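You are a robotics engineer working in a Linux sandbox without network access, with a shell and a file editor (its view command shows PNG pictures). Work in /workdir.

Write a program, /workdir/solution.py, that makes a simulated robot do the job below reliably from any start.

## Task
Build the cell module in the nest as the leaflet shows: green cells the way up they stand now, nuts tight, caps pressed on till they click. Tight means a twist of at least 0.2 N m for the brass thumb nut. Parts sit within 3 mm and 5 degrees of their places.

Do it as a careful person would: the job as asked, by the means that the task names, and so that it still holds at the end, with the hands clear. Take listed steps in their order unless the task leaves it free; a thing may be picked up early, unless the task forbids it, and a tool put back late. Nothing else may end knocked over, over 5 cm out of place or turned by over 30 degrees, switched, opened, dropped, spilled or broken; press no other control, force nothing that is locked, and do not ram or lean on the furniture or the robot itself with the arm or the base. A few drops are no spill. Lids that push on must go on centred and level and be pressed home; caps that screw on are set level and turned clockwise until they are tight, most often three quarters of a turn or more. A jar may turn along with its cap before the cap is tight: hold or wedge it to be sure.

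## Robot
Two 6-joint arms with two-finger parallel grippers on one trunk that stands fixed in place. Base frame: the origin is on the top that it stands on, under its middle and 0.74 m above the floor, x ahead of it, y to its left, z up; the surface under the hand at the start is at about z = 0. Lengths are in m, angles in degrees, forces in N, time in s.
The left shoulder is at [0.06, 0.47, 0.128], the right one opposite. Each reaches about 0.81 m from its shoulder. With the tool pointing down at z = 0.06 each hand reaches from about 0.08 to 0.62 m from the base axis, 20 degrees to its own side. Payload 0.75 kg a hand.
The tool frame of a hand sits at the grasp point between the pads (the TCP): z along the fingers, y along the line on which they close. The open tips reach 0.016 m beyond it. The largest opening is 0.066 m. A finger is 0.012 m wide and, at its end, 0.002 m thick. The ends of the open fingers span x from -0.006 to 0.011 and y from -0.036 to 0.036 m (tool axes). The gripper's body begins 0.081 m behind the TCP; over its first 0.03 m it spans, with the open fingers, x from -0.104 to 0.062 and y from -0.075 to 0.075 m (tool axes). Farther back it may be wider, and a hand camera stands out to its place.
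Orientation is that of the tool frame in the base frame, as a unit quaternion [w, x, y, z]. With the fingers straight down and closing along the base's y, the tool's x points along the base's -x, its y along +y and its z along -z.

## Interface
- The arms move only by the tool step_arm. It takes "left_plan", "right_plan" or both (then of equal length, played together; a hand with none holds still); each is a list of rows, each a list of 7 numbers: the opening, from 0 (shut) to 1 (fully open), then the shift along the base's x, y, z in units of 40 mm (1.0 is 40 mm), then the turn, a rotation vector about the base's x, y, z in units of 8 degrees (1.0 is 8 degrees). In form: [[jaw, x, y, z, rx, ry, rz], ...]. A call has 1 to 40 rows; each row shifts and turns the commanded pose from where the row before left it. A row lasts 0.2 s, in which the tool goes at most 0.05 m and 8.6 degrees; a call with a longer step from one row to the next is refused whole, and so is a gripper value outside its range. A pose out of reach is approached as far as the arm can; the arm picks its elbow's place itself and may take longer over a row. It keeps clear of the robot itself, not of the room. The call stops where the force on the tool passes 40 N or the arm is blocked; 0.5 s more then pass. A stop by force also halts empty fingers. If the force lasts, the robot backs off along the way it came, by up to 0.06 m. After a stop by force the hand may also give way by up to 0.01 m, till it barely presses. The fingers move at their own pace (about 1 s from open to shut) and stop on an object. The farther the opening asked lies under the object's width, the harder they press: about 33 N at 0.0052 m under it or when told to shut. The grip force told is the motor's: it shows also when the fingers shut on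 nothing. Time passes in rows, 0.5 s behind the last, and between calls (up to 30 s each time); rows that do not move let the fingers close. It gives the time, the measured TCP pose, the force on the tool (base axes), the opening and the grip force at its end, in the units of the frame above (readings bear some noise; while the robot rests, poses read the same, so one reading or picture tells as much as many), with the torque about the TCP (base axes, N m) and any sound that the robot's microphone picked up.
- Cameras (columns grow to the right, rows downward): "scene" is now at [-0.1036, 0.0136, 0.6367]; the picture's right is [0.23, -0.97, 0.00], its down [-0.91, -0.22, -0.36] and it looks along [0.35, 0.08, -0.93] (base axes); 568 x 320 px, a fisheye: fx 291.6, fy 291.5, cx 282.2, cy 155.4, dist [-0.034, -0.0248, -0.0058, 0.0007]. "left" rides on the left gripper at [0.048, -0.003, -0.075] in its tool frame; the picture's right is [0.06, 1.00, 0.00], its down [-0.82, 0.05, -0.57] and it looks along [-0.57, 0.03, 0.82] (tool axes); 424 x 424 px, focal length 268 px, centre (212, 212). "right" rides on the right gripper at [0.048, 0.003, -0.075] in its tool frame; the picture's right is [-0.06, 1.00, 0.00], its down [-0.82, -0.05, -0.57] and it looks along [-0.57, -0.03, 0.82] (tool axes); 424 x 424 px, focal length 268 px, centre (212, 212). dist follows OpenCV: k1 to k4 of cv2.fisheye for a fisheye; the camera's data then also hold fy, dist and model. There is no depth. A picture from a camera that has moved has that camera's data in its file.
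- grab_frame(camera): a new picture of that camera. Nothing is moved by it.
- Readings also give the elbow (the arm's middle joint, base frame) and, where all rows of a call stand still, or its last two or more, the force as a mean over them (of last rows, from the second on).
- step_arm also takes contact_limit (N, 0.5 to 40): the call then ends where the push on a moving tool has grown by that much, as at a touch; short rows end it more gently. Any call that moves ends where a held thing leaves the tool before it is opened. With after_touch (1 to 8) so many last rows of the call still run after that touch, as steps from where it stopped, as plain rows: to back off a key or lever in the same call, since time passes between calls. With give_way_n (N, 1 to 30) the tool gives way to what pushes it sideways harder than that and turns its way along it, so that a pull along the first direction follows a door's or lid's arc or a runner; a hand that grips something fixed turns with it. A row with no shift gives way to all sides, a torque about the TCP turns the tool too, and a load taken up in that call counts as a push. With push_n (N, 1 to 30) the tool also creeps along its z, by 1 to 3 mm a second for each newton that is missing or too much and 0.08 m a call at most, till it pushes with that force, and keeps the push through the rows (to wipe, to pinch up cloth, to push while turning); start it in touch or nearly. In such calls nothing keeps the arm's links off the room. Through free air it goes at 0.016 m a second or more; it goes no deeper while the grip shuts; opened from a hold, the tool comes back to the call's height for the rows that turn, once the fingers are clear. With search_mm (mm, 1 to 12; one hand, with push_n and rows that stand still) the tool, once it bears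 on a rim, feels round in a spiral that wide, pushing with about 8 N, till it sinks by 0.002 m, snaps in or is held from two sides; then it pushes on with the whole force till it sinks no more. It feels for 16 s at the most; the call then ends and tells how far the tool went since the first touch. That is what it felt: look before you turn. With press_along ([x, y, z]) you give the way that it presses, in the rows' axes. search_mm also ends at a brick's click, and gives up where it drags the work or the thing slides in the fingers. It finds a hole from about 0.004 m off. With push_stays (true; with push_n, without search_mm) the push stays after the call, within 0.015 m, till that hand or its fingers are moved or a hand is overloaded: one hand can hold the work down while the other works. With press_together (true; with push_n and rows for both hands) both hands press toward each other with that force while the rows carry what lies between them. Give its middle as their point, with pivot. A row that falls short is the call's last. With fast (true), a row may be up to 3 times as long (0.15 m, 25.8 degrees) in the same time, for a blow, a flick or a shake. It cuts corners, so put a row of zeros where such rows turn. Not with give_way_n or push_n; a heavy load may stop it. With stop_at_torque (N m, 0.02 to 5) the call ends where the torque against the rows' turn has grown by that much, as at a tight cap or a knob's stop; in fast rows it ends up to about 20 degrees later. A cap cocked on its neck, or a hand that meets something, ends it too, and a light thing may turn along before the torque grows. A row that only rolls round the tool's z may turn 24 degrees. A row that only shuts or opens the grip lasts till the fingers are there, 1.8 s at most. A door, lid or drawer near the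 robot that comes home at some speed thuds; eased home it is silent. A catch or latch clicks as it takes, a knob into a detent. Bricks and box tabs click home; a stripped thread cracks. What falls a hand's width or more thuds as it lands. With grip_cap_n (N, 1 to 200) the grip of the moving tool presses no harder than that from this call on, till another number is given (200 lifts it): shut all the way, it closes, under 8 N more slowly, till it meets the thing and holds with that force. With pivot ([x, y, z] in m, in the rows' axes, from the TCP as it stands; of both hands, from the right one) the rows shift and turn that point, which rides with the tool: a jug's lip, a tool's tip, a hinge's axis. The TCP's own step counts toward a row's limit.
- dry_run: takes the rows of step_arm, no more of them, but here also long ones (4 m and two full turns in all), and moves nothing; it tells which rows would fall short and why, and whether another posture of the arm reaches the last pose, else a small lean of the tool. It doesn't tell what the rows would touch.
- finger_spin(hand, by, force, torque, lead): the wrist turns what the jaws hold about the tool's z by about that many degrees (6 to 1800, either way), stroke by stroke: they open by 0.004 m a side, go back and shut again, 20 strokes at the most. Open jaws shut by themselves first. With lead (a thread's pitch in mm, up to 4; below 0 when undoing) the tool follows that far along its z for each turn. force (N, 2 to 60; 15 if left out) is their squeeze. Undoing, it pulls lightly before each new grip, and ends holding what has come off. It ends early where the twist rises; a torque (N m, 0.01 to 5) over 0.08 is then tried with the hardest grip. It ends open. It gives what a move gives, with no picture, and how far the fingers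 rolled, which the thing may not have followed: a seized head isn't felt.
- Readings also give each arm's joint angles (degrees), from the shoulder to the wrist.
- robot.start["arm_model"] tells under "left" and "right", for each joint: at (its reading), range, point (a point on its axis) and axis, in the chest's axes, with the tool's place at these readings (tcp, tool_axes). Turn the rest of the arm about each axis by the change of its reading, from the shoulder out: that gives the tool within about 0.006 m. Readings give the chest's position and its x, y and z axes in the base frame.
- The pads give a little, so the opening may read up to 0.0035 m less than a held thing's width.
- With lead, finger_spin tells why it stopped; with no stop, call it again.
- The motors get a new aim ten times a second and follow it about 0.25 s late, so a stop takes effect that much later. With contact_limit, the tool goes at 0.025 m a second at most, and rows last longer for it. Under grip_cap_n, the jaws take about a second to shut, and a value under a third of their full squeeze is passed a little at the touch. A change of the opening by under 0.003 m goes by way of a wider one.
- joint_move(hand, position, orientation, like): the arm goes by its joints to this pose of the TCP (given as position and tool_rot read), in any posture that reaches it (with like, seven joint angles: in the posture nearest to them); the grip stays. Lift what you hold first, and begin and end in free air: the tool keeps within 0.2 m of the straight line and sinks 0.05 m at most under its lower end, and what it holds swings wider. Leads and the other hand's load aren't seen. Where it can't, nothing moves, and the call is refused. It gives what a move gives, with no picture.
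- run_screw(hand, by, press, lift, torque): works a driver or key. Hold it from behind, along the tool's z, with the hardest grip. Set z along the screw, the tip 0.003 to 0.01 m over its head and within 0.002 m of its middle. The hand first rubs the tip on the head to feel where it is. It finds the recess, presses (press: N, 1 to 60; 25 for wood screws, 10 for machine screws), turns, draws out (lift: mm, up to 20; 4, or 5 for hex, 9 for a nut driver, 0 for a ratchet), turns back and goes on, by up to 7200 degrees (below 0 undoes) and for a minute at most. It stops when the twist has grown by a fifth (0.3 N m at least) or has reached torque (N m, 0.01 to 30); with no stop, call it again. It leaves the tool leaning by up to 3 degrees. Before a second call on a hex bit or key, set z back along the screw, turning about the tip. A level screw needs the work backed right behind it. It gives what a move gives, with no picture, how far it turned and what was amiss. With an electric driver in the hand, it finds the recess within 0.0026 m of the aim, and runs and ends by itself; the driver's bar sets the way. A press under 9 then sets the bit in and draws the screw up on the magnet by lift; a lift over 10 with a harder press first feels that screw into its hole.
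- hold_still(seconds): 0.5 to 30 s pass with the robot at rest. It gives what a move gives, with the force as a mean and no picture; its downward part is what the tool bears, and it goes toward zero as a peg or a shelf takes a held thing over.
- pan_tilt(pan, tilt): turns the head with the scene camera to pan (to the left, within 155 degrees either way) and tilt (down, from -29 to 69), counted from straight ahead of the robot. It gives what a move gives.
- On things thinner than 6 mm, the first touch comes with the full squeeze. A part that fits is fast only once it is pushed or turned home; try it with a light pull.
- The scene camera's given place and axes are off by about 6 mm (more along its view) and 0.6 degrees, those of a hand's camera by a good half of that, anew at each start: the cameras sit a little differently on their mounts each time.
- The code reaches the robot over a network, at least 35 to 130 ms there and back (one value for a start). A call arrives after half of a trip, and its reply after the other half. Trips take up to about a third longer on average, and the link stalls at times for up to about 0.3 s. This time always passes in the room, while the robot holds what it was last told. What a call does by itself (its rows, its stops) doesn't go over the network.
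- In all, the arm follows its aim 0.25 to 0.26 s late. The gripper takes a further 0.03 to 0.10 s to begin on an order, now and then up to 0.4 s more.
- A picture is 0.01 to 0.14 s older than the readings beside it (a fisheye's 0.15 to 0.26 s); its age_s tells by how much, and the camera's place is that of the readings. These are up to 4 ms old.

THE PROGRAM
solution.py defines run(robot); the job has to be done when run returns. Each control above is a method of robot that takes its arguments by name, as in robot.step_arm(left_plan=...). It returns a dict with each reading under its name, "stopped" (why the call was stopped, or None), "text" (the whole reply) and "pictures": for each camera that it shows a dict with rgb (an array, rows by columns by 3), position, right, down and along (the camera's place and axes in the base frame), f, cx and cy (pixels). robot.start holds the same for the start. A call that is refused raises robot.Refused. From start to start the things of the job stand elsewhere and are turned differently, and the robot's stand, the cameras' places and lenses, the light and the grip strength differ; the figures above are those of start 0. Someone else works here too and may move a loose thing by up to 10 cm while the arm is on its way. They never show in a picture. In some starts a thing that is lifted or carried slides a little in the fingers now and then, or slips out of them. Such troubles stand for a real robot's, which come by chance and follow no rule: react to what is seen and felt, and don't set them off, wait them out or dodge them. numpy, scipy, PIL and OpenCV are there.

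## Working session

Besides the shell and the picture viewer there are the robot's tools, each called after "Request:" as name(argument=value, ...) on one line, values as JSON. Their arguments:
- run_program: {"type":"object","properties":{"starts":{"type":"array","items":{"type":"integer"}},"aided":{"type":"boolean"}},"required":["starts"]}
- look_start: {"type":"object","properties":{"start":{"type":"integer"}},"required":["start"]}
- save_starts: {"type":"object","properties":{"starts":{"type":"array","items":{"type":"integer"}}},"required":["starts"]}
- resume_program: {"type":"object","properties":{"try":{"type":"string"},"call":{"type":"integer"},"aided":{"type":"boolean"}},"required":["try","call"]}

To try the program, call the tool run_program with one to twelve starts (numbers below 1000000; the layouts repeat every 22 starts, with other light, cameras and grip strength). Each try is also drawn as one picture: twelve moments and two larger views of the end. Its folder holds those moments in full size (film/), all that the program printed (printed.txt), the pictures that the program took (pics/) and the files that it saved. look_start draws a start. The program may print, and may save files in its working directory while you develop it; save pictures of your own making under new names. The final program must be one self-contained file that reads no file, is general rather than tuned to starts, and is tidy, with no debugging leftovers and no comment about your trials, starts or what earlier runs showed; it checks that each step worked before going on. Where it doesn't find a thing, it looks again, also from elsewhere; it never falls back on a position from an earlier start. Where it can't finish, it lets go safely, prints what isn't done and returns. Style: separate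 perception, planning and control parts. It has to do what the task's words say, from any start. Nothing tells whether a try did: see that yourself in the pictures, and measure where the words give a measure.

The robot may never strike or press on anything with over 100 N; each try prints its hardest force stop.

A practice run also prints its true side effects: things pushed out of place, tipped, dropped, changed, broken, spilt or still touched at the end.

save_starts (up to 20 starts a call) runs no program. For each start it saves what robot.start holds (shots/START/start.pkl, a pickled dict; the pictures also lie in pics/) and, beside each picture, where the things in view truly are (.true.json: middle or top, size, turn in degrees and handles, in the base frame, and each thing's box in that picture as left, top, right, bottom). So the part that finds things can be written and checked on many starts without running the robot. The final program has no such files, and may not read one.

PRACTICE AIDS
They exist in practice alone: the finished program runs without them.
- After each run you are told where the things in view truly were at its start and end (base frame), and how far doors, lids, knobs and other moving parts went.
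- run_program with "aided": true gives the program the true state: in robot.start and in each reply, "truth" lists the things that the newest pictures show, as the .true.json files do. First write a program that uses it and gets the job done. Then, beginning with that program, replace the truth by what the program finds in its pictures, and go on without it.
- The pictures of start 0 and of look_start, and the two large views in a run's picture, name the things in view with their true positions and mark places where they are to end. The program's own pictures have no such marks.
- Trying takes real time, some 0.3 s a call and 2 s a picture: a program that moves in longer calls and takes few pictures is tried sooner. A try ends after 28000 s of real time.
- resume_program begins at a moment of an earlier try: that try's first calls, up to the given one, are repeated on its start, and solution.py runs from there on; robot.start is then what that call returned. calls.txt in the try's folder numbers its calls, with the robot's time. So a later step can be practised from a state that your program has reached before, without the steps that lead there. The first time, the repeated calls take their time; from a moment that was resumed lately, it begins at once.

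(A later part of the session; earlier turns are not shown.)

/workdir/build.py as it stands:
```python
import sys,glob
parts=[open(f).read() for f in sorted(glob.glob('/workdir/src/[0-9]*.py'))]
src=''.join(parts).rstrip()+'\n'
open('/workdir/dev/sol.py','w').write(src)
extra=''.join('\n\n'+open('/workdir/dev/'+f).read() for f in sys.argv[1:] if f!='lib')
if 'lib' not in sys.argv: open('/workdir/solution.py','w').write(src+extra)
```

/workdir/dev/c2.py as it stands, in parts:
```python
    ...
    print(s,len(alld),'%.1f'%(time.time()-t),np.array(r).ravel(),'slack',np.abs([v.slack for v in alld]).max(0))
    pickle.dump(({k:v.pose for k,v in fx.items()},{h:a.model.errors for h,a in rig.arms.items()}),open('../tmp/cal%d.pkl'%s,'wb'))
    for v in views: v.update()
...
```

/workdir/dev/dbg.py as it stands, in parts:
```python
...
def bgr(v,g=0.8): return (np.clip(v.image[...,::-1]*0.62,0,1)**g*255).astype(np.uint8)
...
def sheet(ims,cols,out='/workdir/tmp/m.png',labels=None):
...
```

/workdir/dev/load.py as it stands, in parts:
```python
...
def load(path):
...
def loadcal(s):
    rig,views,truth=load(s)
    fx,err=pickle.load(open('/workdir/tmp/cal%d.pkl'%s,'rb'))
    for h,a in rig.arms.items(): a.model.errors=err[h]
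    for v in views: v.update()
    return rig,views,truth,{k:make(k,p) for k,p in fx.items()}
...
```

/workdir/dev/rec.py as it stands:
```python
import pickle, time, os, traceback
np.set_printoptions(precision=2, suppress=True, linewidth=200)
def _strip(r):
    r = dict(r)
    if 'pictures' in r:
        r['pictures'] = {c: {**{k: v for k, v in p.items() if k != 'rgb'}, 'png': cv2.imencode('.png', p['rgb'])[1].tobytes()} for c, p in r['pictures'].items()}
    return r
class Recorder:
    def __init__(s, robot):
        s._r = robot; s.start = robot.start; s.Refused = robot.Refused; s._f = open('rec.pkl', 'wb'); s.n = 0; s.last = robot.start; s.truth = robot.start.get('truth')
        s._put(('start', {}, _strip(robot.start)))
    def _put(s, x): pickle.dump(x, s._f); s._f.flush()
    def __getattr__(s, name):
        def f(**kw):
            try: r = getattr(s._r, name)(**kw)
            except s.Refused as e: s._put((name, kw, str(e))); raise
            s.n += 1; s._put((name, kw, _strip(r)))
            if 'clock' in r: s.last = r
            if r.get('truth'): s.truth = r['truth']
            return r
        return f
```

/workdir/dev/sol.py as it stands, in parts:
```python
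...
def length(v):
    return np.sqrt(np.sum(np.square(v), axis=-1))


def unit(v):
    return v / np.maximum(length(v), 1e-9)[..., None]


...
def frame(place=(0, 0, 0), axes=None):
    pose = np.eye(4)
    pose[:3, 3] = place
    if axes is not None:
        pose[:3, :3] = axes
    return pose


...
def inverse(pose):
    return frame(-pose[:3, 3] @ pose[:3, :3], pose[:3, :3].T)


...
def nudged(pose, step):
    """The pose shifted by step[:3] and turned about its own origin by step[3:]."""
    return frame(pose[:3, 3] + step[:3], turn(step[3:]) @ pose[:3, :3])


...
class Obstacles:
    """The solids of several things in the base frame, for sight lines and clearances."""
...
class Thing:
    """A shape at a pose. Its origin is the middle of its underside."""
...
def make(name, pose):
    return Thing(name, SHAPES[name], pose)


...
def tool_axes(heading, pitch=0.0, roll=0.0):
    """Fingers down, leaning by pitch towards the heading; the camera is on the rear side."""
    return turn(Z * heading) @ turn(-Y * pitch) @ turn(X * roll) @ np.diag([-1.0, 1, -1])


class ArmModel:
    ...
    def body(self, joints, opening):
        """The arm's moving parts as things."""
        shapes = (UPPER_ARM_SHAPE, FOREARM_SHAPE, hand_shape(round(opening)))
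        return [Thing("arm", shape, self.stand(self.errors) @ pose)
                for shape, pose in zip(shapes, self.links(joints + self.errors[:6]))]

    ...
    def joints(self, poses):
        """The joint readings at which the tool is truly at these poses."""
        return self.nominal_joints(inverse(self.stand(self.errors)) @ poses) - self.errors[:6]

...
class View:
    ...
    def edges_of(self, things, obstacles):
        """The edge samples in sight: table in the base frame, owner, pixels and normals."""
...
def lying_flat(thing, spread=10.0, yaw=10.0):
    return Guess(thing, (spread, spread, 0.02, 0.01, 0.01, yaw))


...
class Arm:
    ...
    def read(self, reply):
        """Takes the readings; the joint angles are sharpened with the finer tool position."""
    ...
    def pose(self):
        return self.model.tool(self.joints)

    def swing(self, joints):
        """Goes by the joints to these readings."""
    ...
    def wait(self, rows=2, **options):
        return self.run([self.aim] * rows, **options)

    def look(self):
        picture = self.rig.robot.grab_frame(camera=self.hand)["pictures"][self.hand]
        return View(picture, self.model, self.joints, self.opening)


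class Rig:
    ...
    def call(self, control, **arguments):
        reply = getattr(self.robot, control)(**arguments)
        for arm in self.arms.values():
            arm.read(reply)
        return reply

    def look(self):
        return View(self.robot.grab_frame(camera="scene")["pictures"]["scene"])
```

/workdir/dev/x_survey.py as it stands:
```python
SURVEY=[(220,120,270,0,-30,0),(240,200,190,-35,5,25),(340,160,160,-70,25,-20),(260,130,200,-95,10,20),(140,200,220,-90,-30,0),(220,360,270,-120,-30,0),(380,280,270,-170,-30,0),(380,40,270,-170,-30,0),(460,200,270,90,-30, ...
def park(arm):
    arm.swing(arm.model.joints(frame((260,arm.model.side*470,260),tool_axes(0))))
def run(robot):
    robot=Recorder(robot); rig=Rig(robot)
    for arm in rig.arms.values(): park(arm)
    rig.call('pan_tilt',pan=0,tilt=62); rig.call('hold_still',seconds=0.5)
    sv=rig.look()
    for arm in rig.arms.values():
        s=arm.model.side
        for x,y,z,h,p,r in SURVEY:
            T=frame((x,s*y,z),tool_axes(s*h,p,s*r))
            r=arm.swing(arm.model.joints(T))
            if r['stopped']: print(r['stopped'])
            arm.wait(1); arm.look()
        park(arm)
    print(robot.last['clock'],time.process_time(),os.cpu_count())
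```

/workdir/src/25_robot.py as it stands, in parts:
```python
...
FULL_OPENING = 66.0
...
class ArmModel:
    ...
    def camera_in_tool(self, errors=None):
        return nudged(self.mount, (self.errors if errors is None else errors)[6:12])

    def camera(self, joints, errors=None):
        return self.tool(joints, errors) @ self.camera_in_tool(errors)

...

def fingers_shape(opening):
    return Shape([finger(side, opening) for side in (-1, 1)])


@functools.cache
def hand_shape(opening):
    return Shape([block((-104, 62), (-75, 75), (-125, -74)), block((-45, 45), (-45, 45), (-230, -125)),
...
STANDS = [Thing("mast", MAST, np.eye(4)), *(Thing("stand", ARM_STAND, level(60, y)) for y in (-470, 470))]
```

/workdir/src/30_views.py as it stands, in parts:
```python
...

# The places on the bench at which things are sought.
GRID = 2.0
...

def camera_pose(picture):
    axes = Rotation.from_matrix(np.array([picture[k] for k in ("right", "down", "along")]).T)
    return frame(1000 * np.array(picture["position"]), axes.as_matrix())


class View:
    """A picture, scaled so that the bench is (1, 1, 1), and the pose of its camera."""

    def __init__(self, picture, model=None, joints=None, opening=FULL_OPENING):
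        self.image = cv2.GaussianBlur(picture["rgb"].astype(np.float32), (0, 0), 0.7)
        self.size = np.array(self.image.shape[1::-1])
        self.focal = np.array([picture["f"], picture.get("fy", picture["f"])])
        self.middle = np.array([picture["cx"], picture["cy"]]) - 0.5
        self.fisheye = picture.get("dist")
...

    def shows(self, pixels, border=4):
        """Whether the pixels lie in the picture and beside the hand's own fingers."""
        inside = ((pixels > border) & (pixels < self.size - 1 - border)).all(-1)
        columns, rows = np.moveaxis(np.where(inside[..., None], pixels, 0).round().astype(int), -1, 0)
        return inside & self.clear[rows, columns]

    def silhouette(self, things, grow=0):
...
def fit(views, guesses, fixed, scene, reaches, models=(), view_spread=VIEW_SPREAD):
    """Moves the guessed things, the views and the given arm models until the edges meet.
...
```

View /workdir/tmp/m.png

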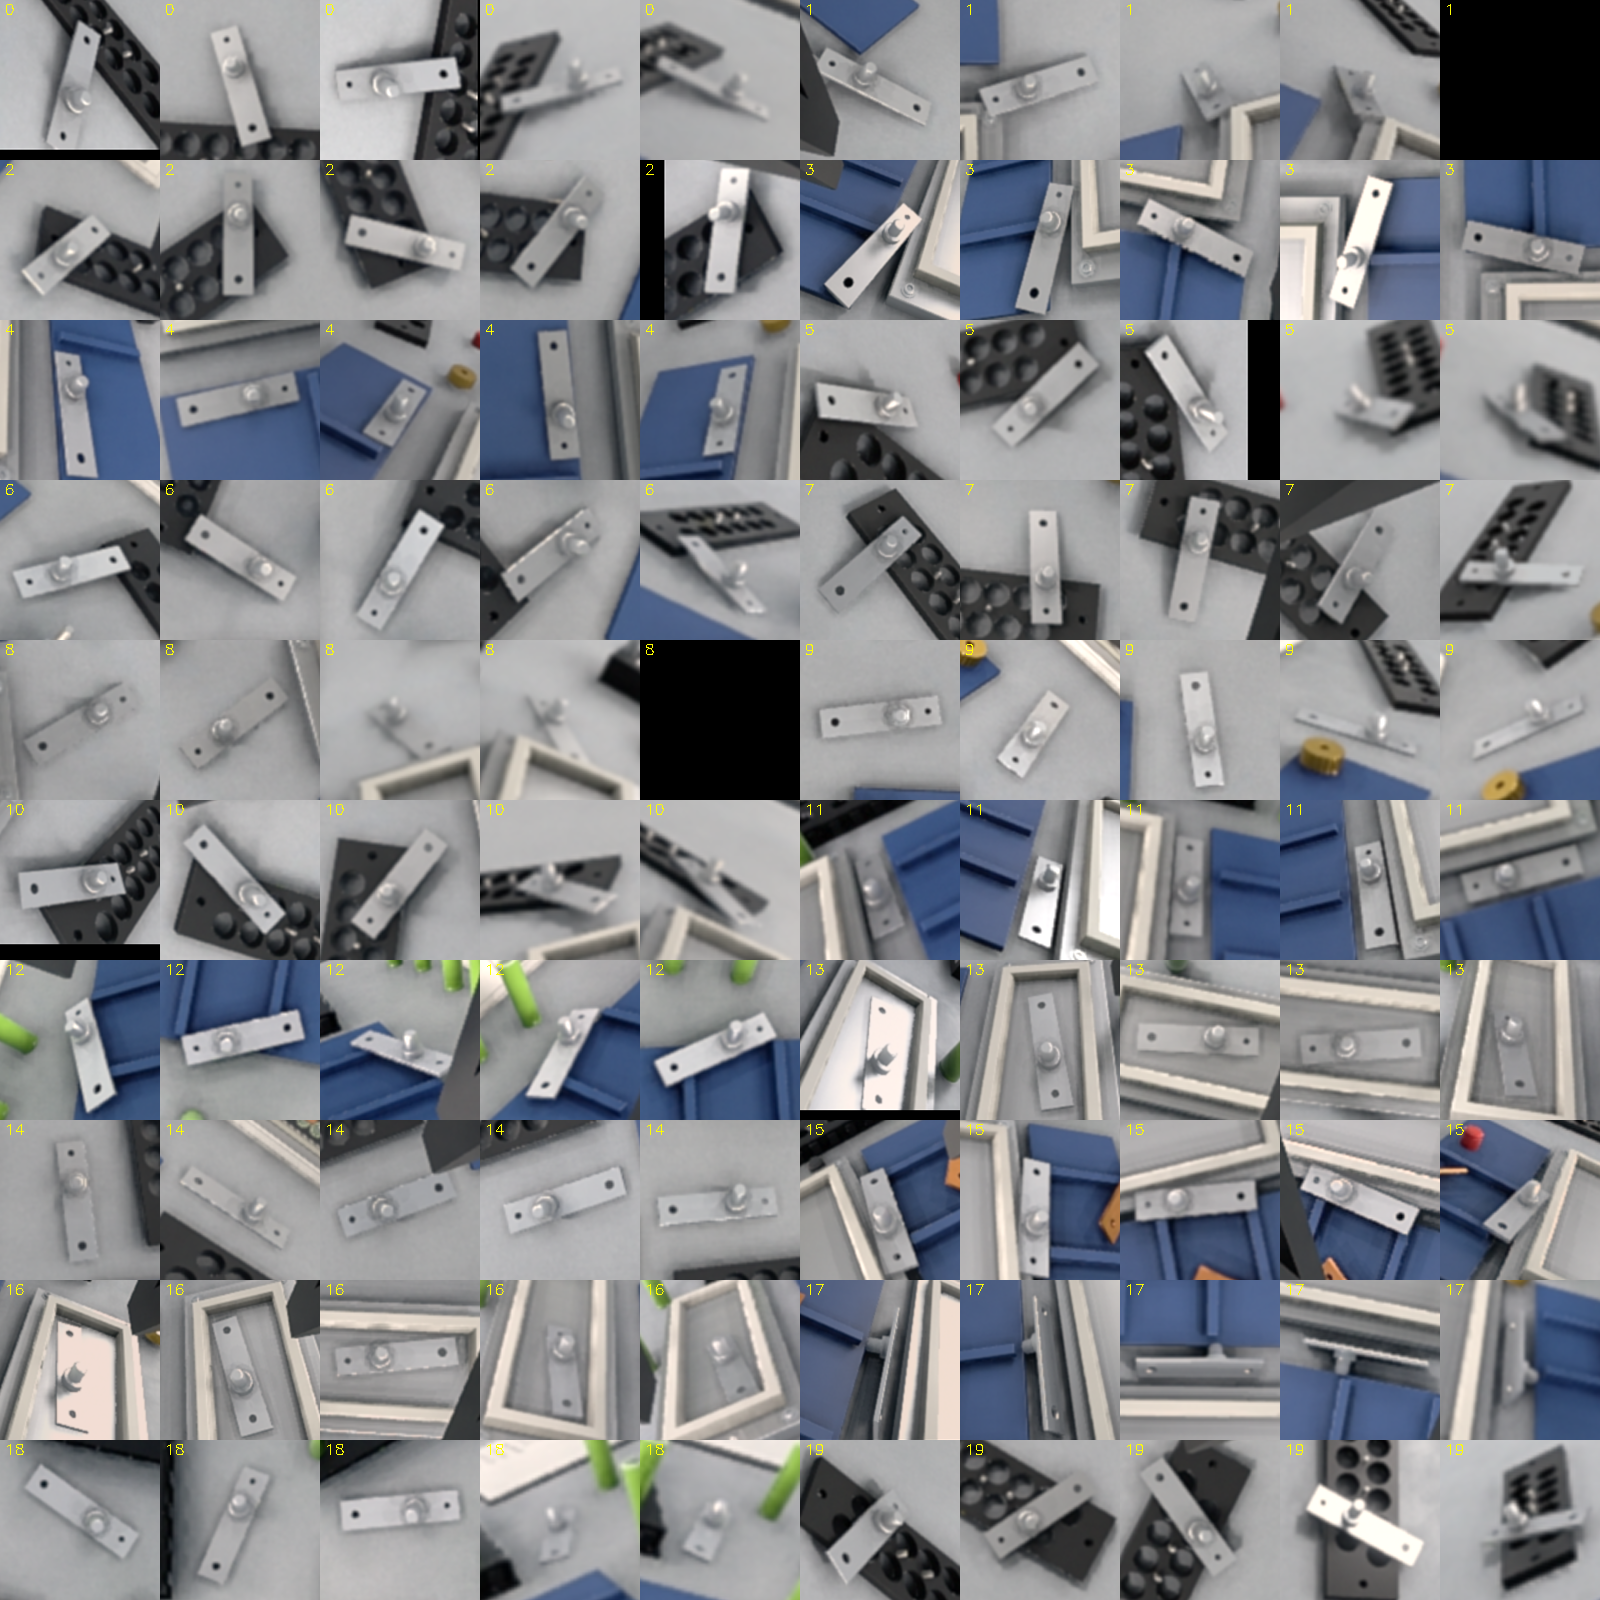

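```bash
cd /workdir && python - <<'E'
s=open('src/30_views.py').read()
old=s[s.index('class View:'):s.index('    def shows(self')]
new='''def straightened(picture):
    """A picture as a pinhole camera would take it: colours, valid pixels, camera matrix."""
    rgb = picture["rgb"].astype(np.float32)
    matrix = np.array([[picture["f"], 0, picture["cx"] - 0.5],
                       [0, picture.get("fy", picture["f"]), picture["cy"] - 0.5], [0, 0, 1]])
    if "dist" not in picture:
        return rgb, np.ones(rgb.shape[:2], bool), matrix
    wide = np.array([[picture["f"], 0, 380], [0, picture["f"], 220], [0, 0, 1]])
    maps = cv2.fisheye.initUndistortRectifyMap(matrix, np.array(picture["dist"], float), np.eye(3),
                                               wide, (760, 440), cv2.CV_32FC1)
    valid = cv2.remap(np.ones(rgb.shape[:2], np.float32), *maps, cv2.INTER_LINEAR) > 0.99
    return cv2.remap(rgb, *maps, cv2.INTER_CUBIC, borderMode=cv2.BORDER_REPLICATE), valid, wide


class View:
    """A picture, scaled so that the bench is (1, 1, 1), and the pose of its camera."""

    def __init__(self, picture, model=None, joints=None, opening=FULL_OPENING):
        rgb, self.valid, self.matrix = straightened(picture)
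        self.image = cv2.GaussianBlur(np.maximum(rgb, 0), (0, 0), 0.7)
        self.size = np.array(self.image.shape[1::-1])
        self.model, self.joints, self.opening = model, joints, opening
        self.unsettled = camera_pose(picture)
        self.slack = np.zeros(6)
        self.others = []
        self.update()
        self.image /= self.bench_colour()

    def bench_colour(self):
        pixels = self.project(BENCH.points(0)[::3, ::3].reshape(-1, 3))
        columns, rows = pixels[self.shows(pixels)].round().astype(int).T
        colours = self.image[rows, columns]
        grey = (colours.min(1) > 0.65 * colours.max(1)) & (colours.mean(1) > 60)
        return np.median(colours[grey], axis=0) if grey.sum() > 20 else np.float32(140)

    def update(self):
        """Takes over a new calibration or a new slack, the error of this one view."""
        self.clear = self.valid
        if self.model is not None:
            self.unsettled = self.model.camera(self.joints)
        self.pose = nudged(self.unsettled, self.slack)
        self.eye = self.pose[:3, 3]
        if self.model is not None:
            self.tool = self.pose @ inverse(self.model.camera_in_tool())
            fingers = Thing("fingers", fingers_shape(round(self.opening)), self.tool)
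            self.clear = ~self.silhouette([fingers], 6)

    def project(self, points):
        """Pixels of points in the base frame; those behind the camera fall far outside."""
        local = (points - self.eye) @ self.pose[:3, :3]
        flat = local[..., :2] / np.maximum(local[..., 2:], 1e-3)
        return np.clip(flat * self.matrix.diagonal()[:2] + self.matrix[:2, 2], -1e4, 1e4)

    def lay(self, layer, chart, z):
        """A layer of this view, laid onto a chart at height z."""
        plane = np.array([[0, chart.step, chart.low[0]], [chart.step, 0, chart.low[1]], [0, 0, z], [0, 0, 1]])
        return cv2.warpPerspective(layer, self.matrix @ inverse(self.pose)[:3] @ plane, chart.shape[::-1],
                                   flags=cv2.INTER_LINEAR | cv2.WARP_INVERSE_MAP)

'''
s=s.replace(old,new)
old=s[s.index('# The places on the bench at which'):s.index('def camera_pose')]
new='''

class Chart:
    """A grid of places on the bench; rows run along x and columns along y."""

    def __init__(self, low, high, step):
        self.low, self.high, self.step = np.array(low, float), np.array(high, float), step
        self.shape = tuple(int(count) + 1 for count in (self.high - self.low) // step)

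    def points(self, z):
        places = self.low + self.step * np.moveaxis(np.indices(self.shape), 0, -1)
        return np.dstack([places, np.full(self.shape, z)])


BENCH = Chart((-30, -560), (620, 580), 2.0)


'''
s=s.replace(old,new)
open('src/30_views.py','w').write(s)
s=open('src/25_robot.py').read()
s=s.replace("def fingers_shape","@functools.cache\ndef fingers_shape")
open('src/25_robot.py','w').write(s)
E
python build.py lib
cd dev && cat > o1.py <<'E'
from load import *
ims=[]
C=Chart((-150,-620),(760,640),2.0)
for s in map(int,sys.argv[1:]):
    rig,views,truth,fx=loadcal(s)
    t=time.time(); tot=0;w=0
    P=C.points(0)
    for v in views[1:]:
        k=v.lay(v.clear.astype(np.float32),C,0)*np.clip((v.eye[2]/length(P-v.eye)-.3)/.6,0,1)**4*((P-v.eye)@v.pose[:3,2]>0)
        tot=tot+k[...,None]*v.lay(v.image,C,0); w=w+k
    im=tot/np.maximum(w,1e-3)[...,None]
    print(time.time()-t)
    ims.append((np.clip(im[::-1,::-1,::-1]*.62,0,1)**.8*255).astype(np.uint8))
sheet(ims,3,labels=sys.argv[1:])
E
python o1.py 0 3 6 8 12 14 15 18 19
```

```text
0.7672641277313232
0.5231766700744629
0.4977877140045166
0.49548959732055664
0.58754563331604
0.5342898368835449
0.5460860729217529
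0.5094001293182373
0.47027158737182617
```

View /workdir/tmp/m.png

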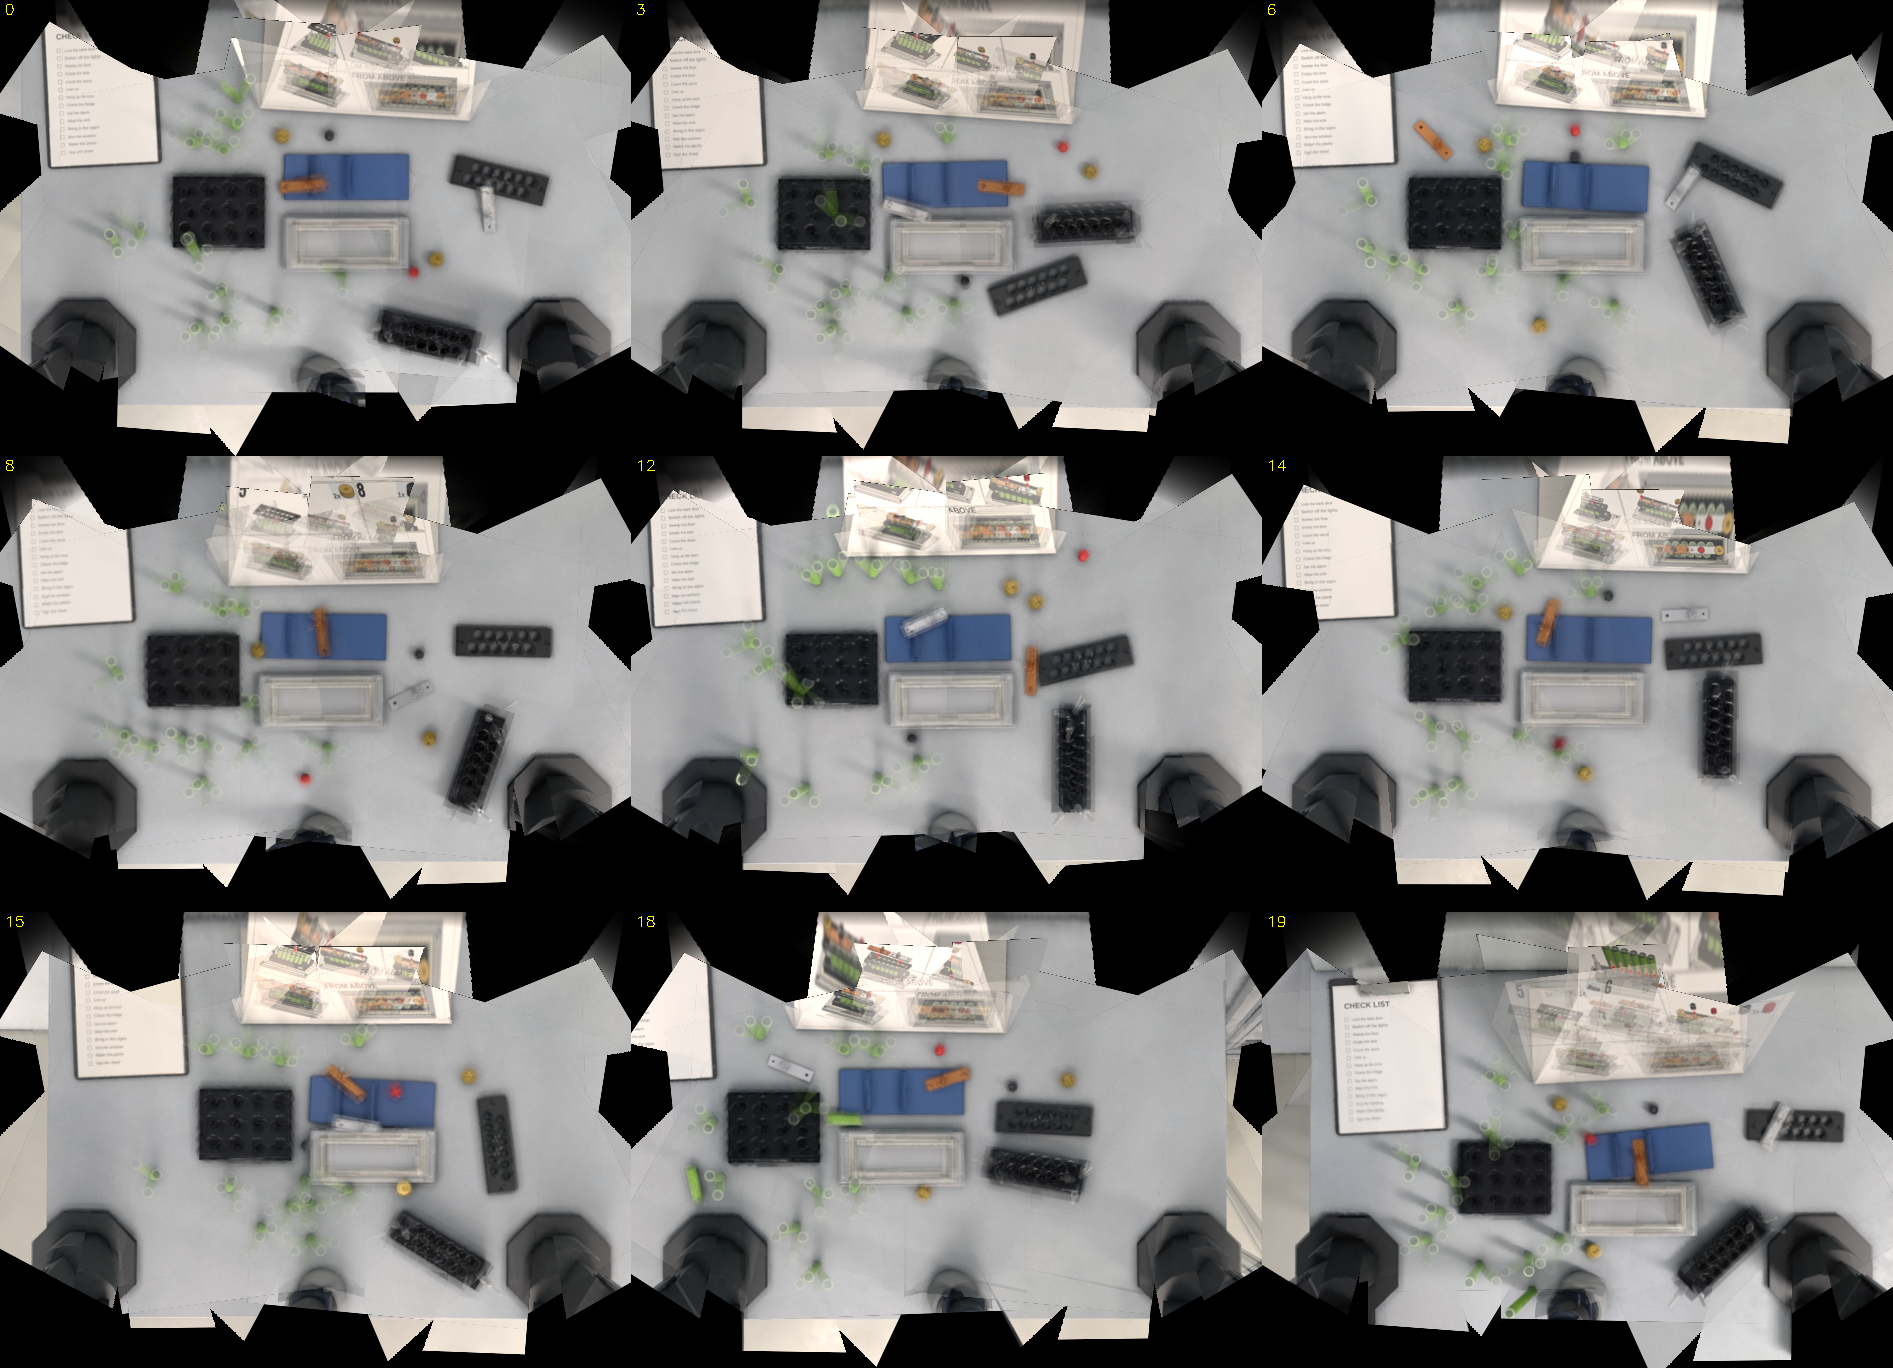

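```bash
cd /workdir/dev && cat > o2.py <<'E'
from load import *
s=0
rig,views,truth,fx=loadcal(s)
def onplane(v,o,a,b,n,m,step):
    H=v.matrix@inverse(v.pose)[:3]@np.array([[*a*step,0],[*b*step,0],[*o,1]]).T
    f=lambda im: cv2.warpPerspective(im,H,(n,m),flags=cv2.INTER_LINEAR|cv2.WARP_INVERSE_MAP)
    P=o+np.arange(n)[None,:,None]*a*step+np.arange(m)[:,None,None]*b*step
    k=f(v.clear.astype(np.float32))*((P-v.eye)@v.pose[:3,2]>0)
    return f(v.image),k
# foot: from overhead picture: (263,108)->(470,121) px, 2mm
A=np.array([760-2*108,640-2*263,0.]); B=np.array([760-2*121,640-2*470,0.]); a=unit(B-A); back=np.cross(Z,a); print(A,B,length(B-A))
best=[]
for th in range(50,86,3):
  for dx in (-8,-4,0,4,8):
    up=np.sin(np.radians(th))*Z+np.cos(np.radians(th))*back
    r=[onplane(v,A+dx*back+up*200,a,-up,210,100,2) for v in views]
    I=np.array([x[0].mean(2) for x in r]);K=np.array([x[1] for x in r]); I=I-np.array([cv2.blur(i,(15,15)) for i in I])
    m=(I*K).sum(0)/np.maximum(K.sum(0),1e-3); best.append((m.var(),th,dx))
best.sort(); print(best[-4:]); _,th,dx=best[-1]
up=np.sin(np.radians(th))*Z+np.cos(np.radians(th))*back
ims=[]
for v in views:
    im,k=onplane(v,A+dx*back+up*500-a*50,a,-up,260,275,2)
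    if k[:150].mean()>.1: ims.append((np.clip((im*k[...,None])[...,::-1]*.62,0,1)**.8*255).astype(np.uint8))
ims=[cv2.resize(i,(424,448)) for i in ims[:4]]
for v in [views[0],views[1],views[4],views[5],views[6],views[10],views[13],views[14]]:
    im=bgr(v); th=STANDS+[t for h,a in rig.arms.items() if h!=v.cam for t in a.model.body(v.arm_joints[h],66)] 
    c,_=cv2.findContours(v.silhouette(th).astype(np.uint8),cv2.RETR_LIST,cv2.CHAIN_APPROX_SIMPLE); cv2.drawContours(im,c,-1,(0,255,255),1)
    ims.append(im[::-1,::-1].copy() if v.model else cv2.resize(im,(424,245)))
sheet(ims,4)
E
python o2.py
```

```text
[544. 114.   0.] [ 518. -300.    0.] 414.81562169233695
[(np.float32(0.023349872), 62, 0), (np.float32(0.024818711), 59, -8), (np.float32(0.02549159), 56, -8), (np.float32(0.027388759), 59, -4)]
```

View /workdir/tmp/m.png

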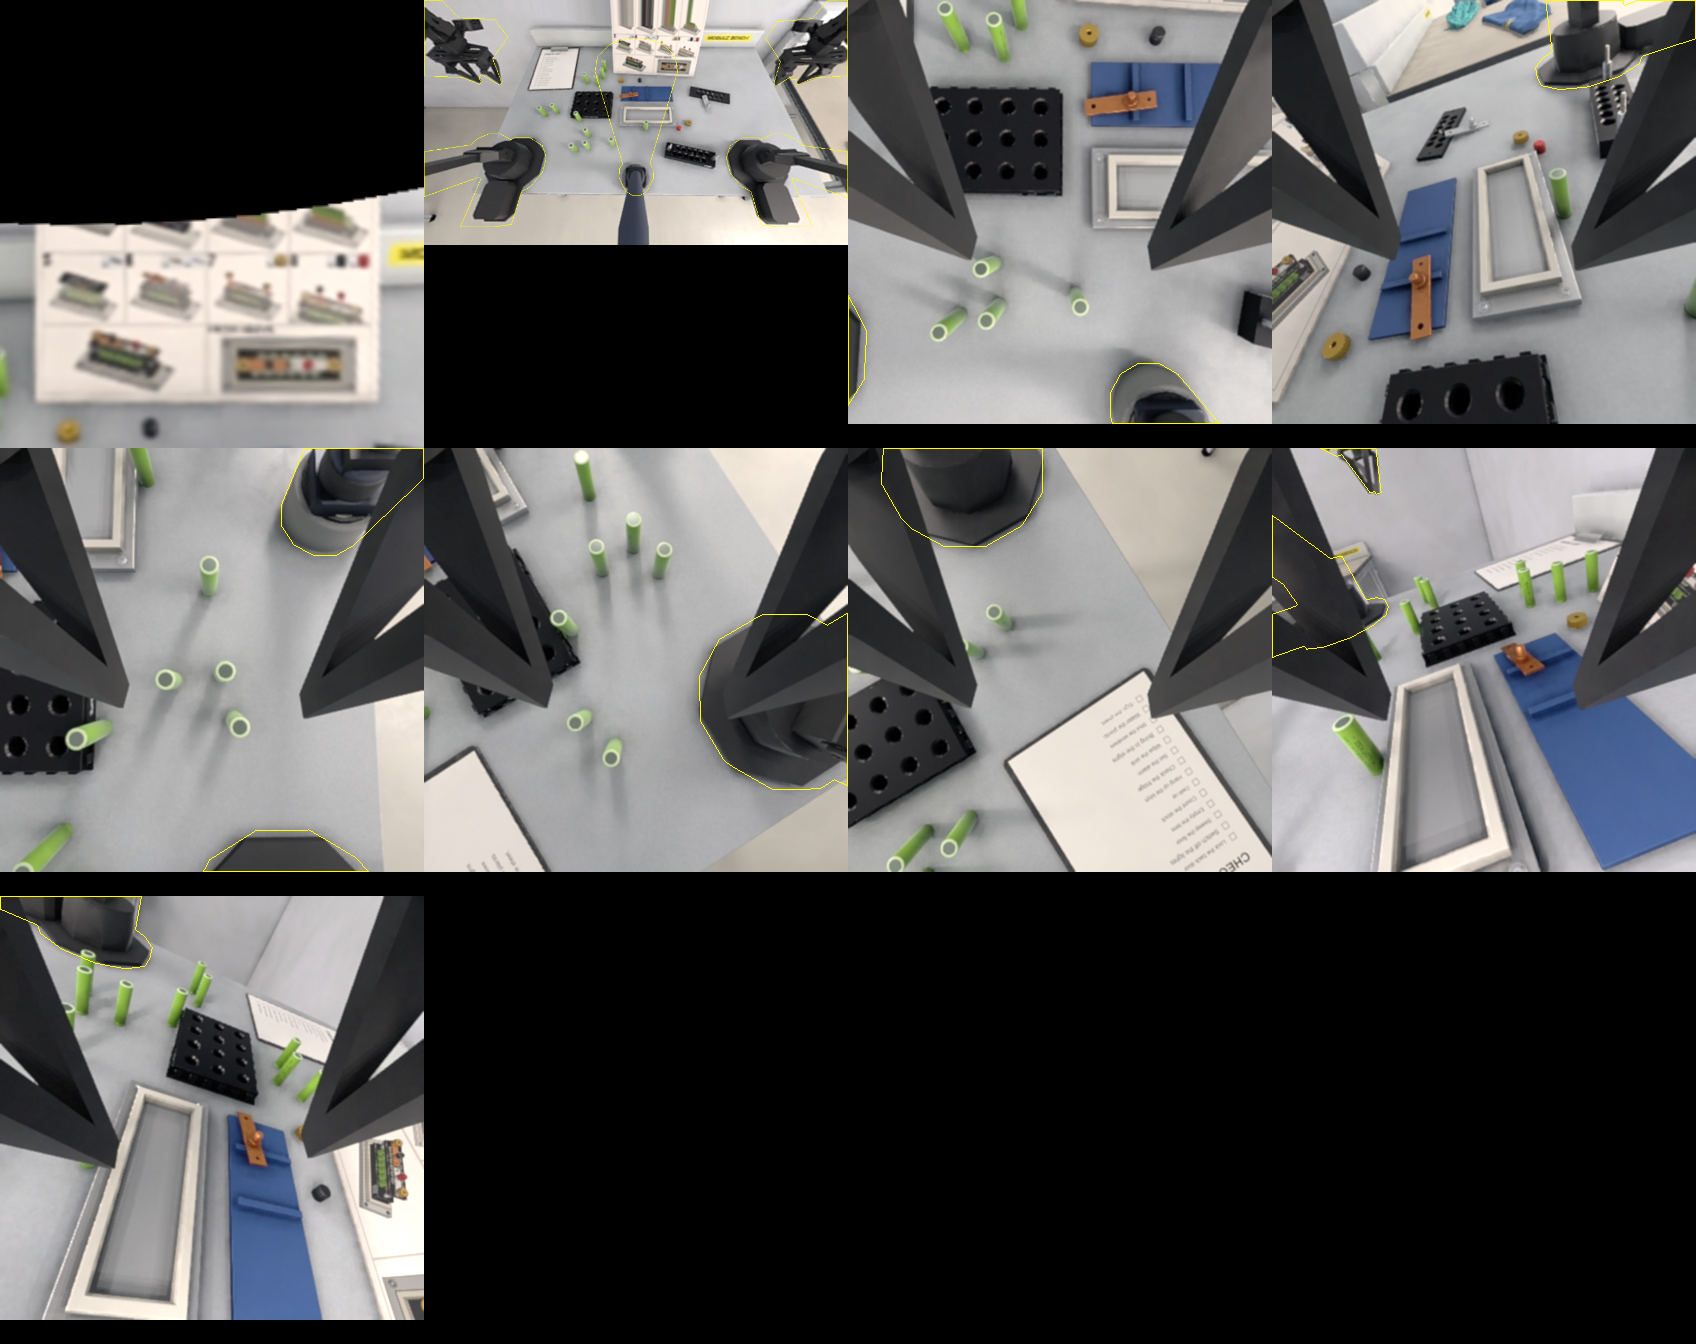

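```bash
cd /workdir && python - <<'E'
s=open('dev/x_survey.py').read()
s=s.replace("def run(robot):","def survey(robot):").replace("    print(robot.last['clock'],time.process_time(),os.cpu_count())","    return robot,rig")
open('dev/x_sv.py','w').write(s)
E
cat > dev/x_grip.py <<'E'
def run(robot):
    robot,rig=survey(robot); L,R=rig.arms['left'],rig.arms['right']
    def go(a,p,*o): a.swing(a.model.joints(frame(p,tool_axes(*o))))
    rig.call('pan_tilt',pan=0,tilt=35); rig.call('hold_still',seconds=0.5); rig.look()
    go(L,(200,250,230),-130,45); L.wait(2); L.look()
    go(L,(20,230,230),-90,45); L.wait(2); L.look()
    go(L,(280,200,210),-90,45); L.wait(2)
    for h in (0,90,180,45):
        go(R,(280,-60,150),h); R.wait(2); L.look(); R.look()
        R.jaw=0.28; R.wait(6); L.look(); R.look()
        R.jaw=1.0; R.wait(6)
    go(L,(280,100,190),-90,30); L.wait(2)
    for h in (0,90):
        go(R,(280,-60,190),h); R.wait(2); L.look()
        R.jaw=0.28; R.wait(6); L.look()
        R.jaw=0.0; R.wait(6); L.look(); R.look()
        R.jaw=1.0; R.wait(6)
    park(L); park(R)
E
python build.py rec.py x_sv.py x_grip.py
```

```text
(no output)
```

Request:
run_program(starts=[6,12])

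```text
start 6: the program ran to its end; ended at 142 s after 132 calls; force stops 0; side effects: none; picture: runs/010_start6/film.png
truly, at the start (base frame, m): black cell carrier middle [0.216, -0.25, 0.042], turned 24.0 degrees; green battery cell middle [0.364, 0.425, 0.033], turned 90.0 degrees; green battery cell middle [0.222, 0.184, 0.033], turned 57.0 degrees; green battery cell middle [0.15, 0.247, 0.033], turned -33.0 degrees; green battery cell middle [0.157, -0.064, 0.033], turned -71.0 degrees; green battery cell middle [0.295, 0.139, 0.033], turned 151.0 degrees; green battery cell middle [0.481, 0.148, 0.033], turned -77.0 degrees; green battery cell middle [0.21, 0.038, 0.033], turned 53.0 degrees; green battery cell middle [0.239, 0.374, 0.033], turned 19.0 degrees; green battery cell middle [0.265, 0.426, 0.033], turned -141.0 degrees; green battery cell middle [0.223, 0.322, 0.033], turned -60.0 degrees; green battery cell middle [0.425, 0.158, 0.033], turned -172.0 degrees; green battery cell middle [0.477, -0.08, 0.033], turned 136.0 degrees; black top plate middle [0.414, -0.302, 0.009], turned -115.0 degrees; aluminium busbar middle [0.388, -0.199, 0.016], turned -34.0 degrees; copper busbar middle [0.481, 0.299, 0.011], turned 45.0 degrees
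truly, at the end (base frame, m): black cell carrier middle [0.216, -0.25, 0.042], turned 24.0 degrees; green battery cell middle [0.364, 0.425, 0.033], turned 90.0 degrees; green battery cell middle [0.222, 0.184, 0.033], turned 57.0 degrees; green battery cell middle [0.15, 0.247, 0.033], turned -33.0 degrees; green battery cell middle [0.157, -0.064, 0.033], turned -71.0 degrees; green battery cell middle [0.295, 0.139, 0.033], turned 151.0 degrees; green battery cell middle [0.481, 0.148, 0.033], turned -77.0 degrees; green battery cell middle [0.21, 0.038, 0.033], turned 53.0 degrees; green battery cell middle [0.239, 0.374, 0.033], turned 19.0 degrees; green battery cell middle [0.265, 0.426, 0.033], turned -141.0 degrees; green battery cell middle [0.223, 0.322, 0.033], turned -60.0 degrees; green battery cell middle [0.425, 0.158, 0.033], turned -172.0 degrees; green battery cell middle [0.477, -0.08, 0.033], turned 136.0 degrees; black top plate middle [0.414, -0.302, 0.009], turned -115.0 degrees; aluminium busbar middle [0.388, -0.199, 0.016], turned -34.0 degrees; copper busbar middle [0.481, 0.299, 0.011], turned 45.0 degrees

start 12: the program ran to its end; ended at 148 s after 132 calls; force stops 0; side effects: none; picture: runs/010_start12/film.png
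truly, at the start (base frame, m): black cell carrier middle [0.156, -0.241, 0.042], turned 179.0 degrees; green battery cell middle [0.102, 0.292, 0.033], turned 56.0 degrees; green battery cell middle [0.121, 0.146, 0.033], turned 141.0 degrees; green battery cell middle [0.529, 0.154, 0.033], turned 79.0 degrees; green battery cell middle [0.516, 0.08, 0.033], turned -17.0 degrees; green battery cell middle [0.514, 0.268, 0.033], turned 137.0 degrees; green battery cell middle [0.348, 0.364, 0.033], turned 35.0 degrees; green battery cell middle [0.39, 0.397, 0.033], turned 155.0 degrees; green battery cell middle [0.154, 0.068, 0.033], turned -6.0 degrees; green battery cell middle [0.531, 0.225, 0.033], turned 72.0 degrees; green battery cell middle [0.294, 0.301, 0.038], turned -99.0 degrees; green battery cell middle [0.503, 0.025, 0.033], turned -34.0 degrees; green battery cell middle [0.17, 0.393, 0.033], turned 123.0 degrees; black top plate middle [0.349, -0.266, 0.009], turned -77.0 degrees; aluminium busbar middle [0.428, 0.051, 0.025], turned 113.0 degrees; copper busbar middle [0.328, -0.159, 0.017], turned 176.0 degrees
truly, at the end (base frame, m): black cell carrier middle [0.156, -0.241, 0.042], turned 179.0 degrees; green battery cell middle [0.102, 0.292, 0.033], turned 56.0 degrees; green battery cell middle [0.121, 0.146, 0.033], turned 141.0 degrees; green battery cell middle [0.529, 0.154, 0.033], turned 79.0 degrees; green battery cell middle [0.516, 0.08, 0.033], turned -17.0 degrees; green battery cell middle [0.514, 0.268, 0.033], turned 137.0 degrees; green battery cell middle [0.348, 0.364, 0.033], turned 35.0 degrees; green battery cell middle [0.39, 0.397, 0.033], turned 155.0 degrees; green battery cell middle [0.154, 0.068, 0.033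], turned -6.0 degrees; green battery cell middle [0.531, 0.225, 0.033], turned 72.0 degrees; green battery cell middle [0.294, 0.301, 0.038], turned -99.0 degrees; green battery cell middle [0.503, 0.025, 0.033], turned -34.0 degrees; green battery cell middle [0.17, 0.393, 0.033], turned 123.0 degrees; black top plate middle [0.349, -0.266, 0.009], turned -77.0 degrees; aluminium busbar middle [0.428, 0.051, 0.025], turned 113.0 degrees; copper busbar middle [0.328, -0.159, 0.017], turned 176.0 degrees
```

```bash
cd /workdir/dev && cat >> load.py <<'E'
def quickcal(rig,views,fx):
    things=list(fx.values()); rest=fx['rest']; alld=[]
    for hand,arm in rig.arms.items():
        hv=[v for v in views[:21] if v.cam==hand]
        order=[v for v in hv if len(v.edges_of([rest],Obstacles([]))[1])>25]
        fit(order,[],[rest],[],(60,50,40,30,20,15,10,7,5,3),models=[arm.model]); alld+=order
    r=fit(alld,[lying_flat(t,5,1) for t in things],[],[],(4,3,3,2,2),models=[a.model for a in rig.arms.values()])
    for v in views: v.update()
    return r
E
cat > g1.py <<'E'
from load import *
s=int(sys.argv[1])
rig,views,truth=load('/workdir/runs/010_start%d'%s)
fx={k:make(k,p) for k,p in pickle.load(open('../tmp/cal%d.pkl'%s,'rb'))[0].items()}
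print(quickcal(rig,views,fx))
pickle.dump({h:a.model.errors for h,a in rig.arms.items()},open('../tmp/g%d.pkl'%s,'wb'))
ims=[]
for k,v in enumerate(views[21:]):
    if v.cam=='right': continue
    im=bgr(v,0.6); R=rig.arms['right']; op=views[22+k].opening if 22+k<len(views) and views[22+k].cam=='right' else 66
    th=STANDS+R.model.body(v.arm_joints['right'],op)
    c,_=cv2.findContours(v.silhouette(th).astype(np.uint8),cv2.RETR_LIST,cv2.CHAIN_APPROX_SIMPLE); cv2.drawContours(im,c,-1,(0,255,255),1)
    im=im[::-1,::-1].copy() if v.model else cv2.resize(im,(424,245)); cv2.putText(im,str(k+21),(4,14),0,.5,(0,0,255),1); ims.append(im)
sheet(ims[:16],4)
E
python g1.py 6
```

```text
[(np.float64(0.9356357927786499), 1274), (np.float64(0.9963636363636363), 825)]
```

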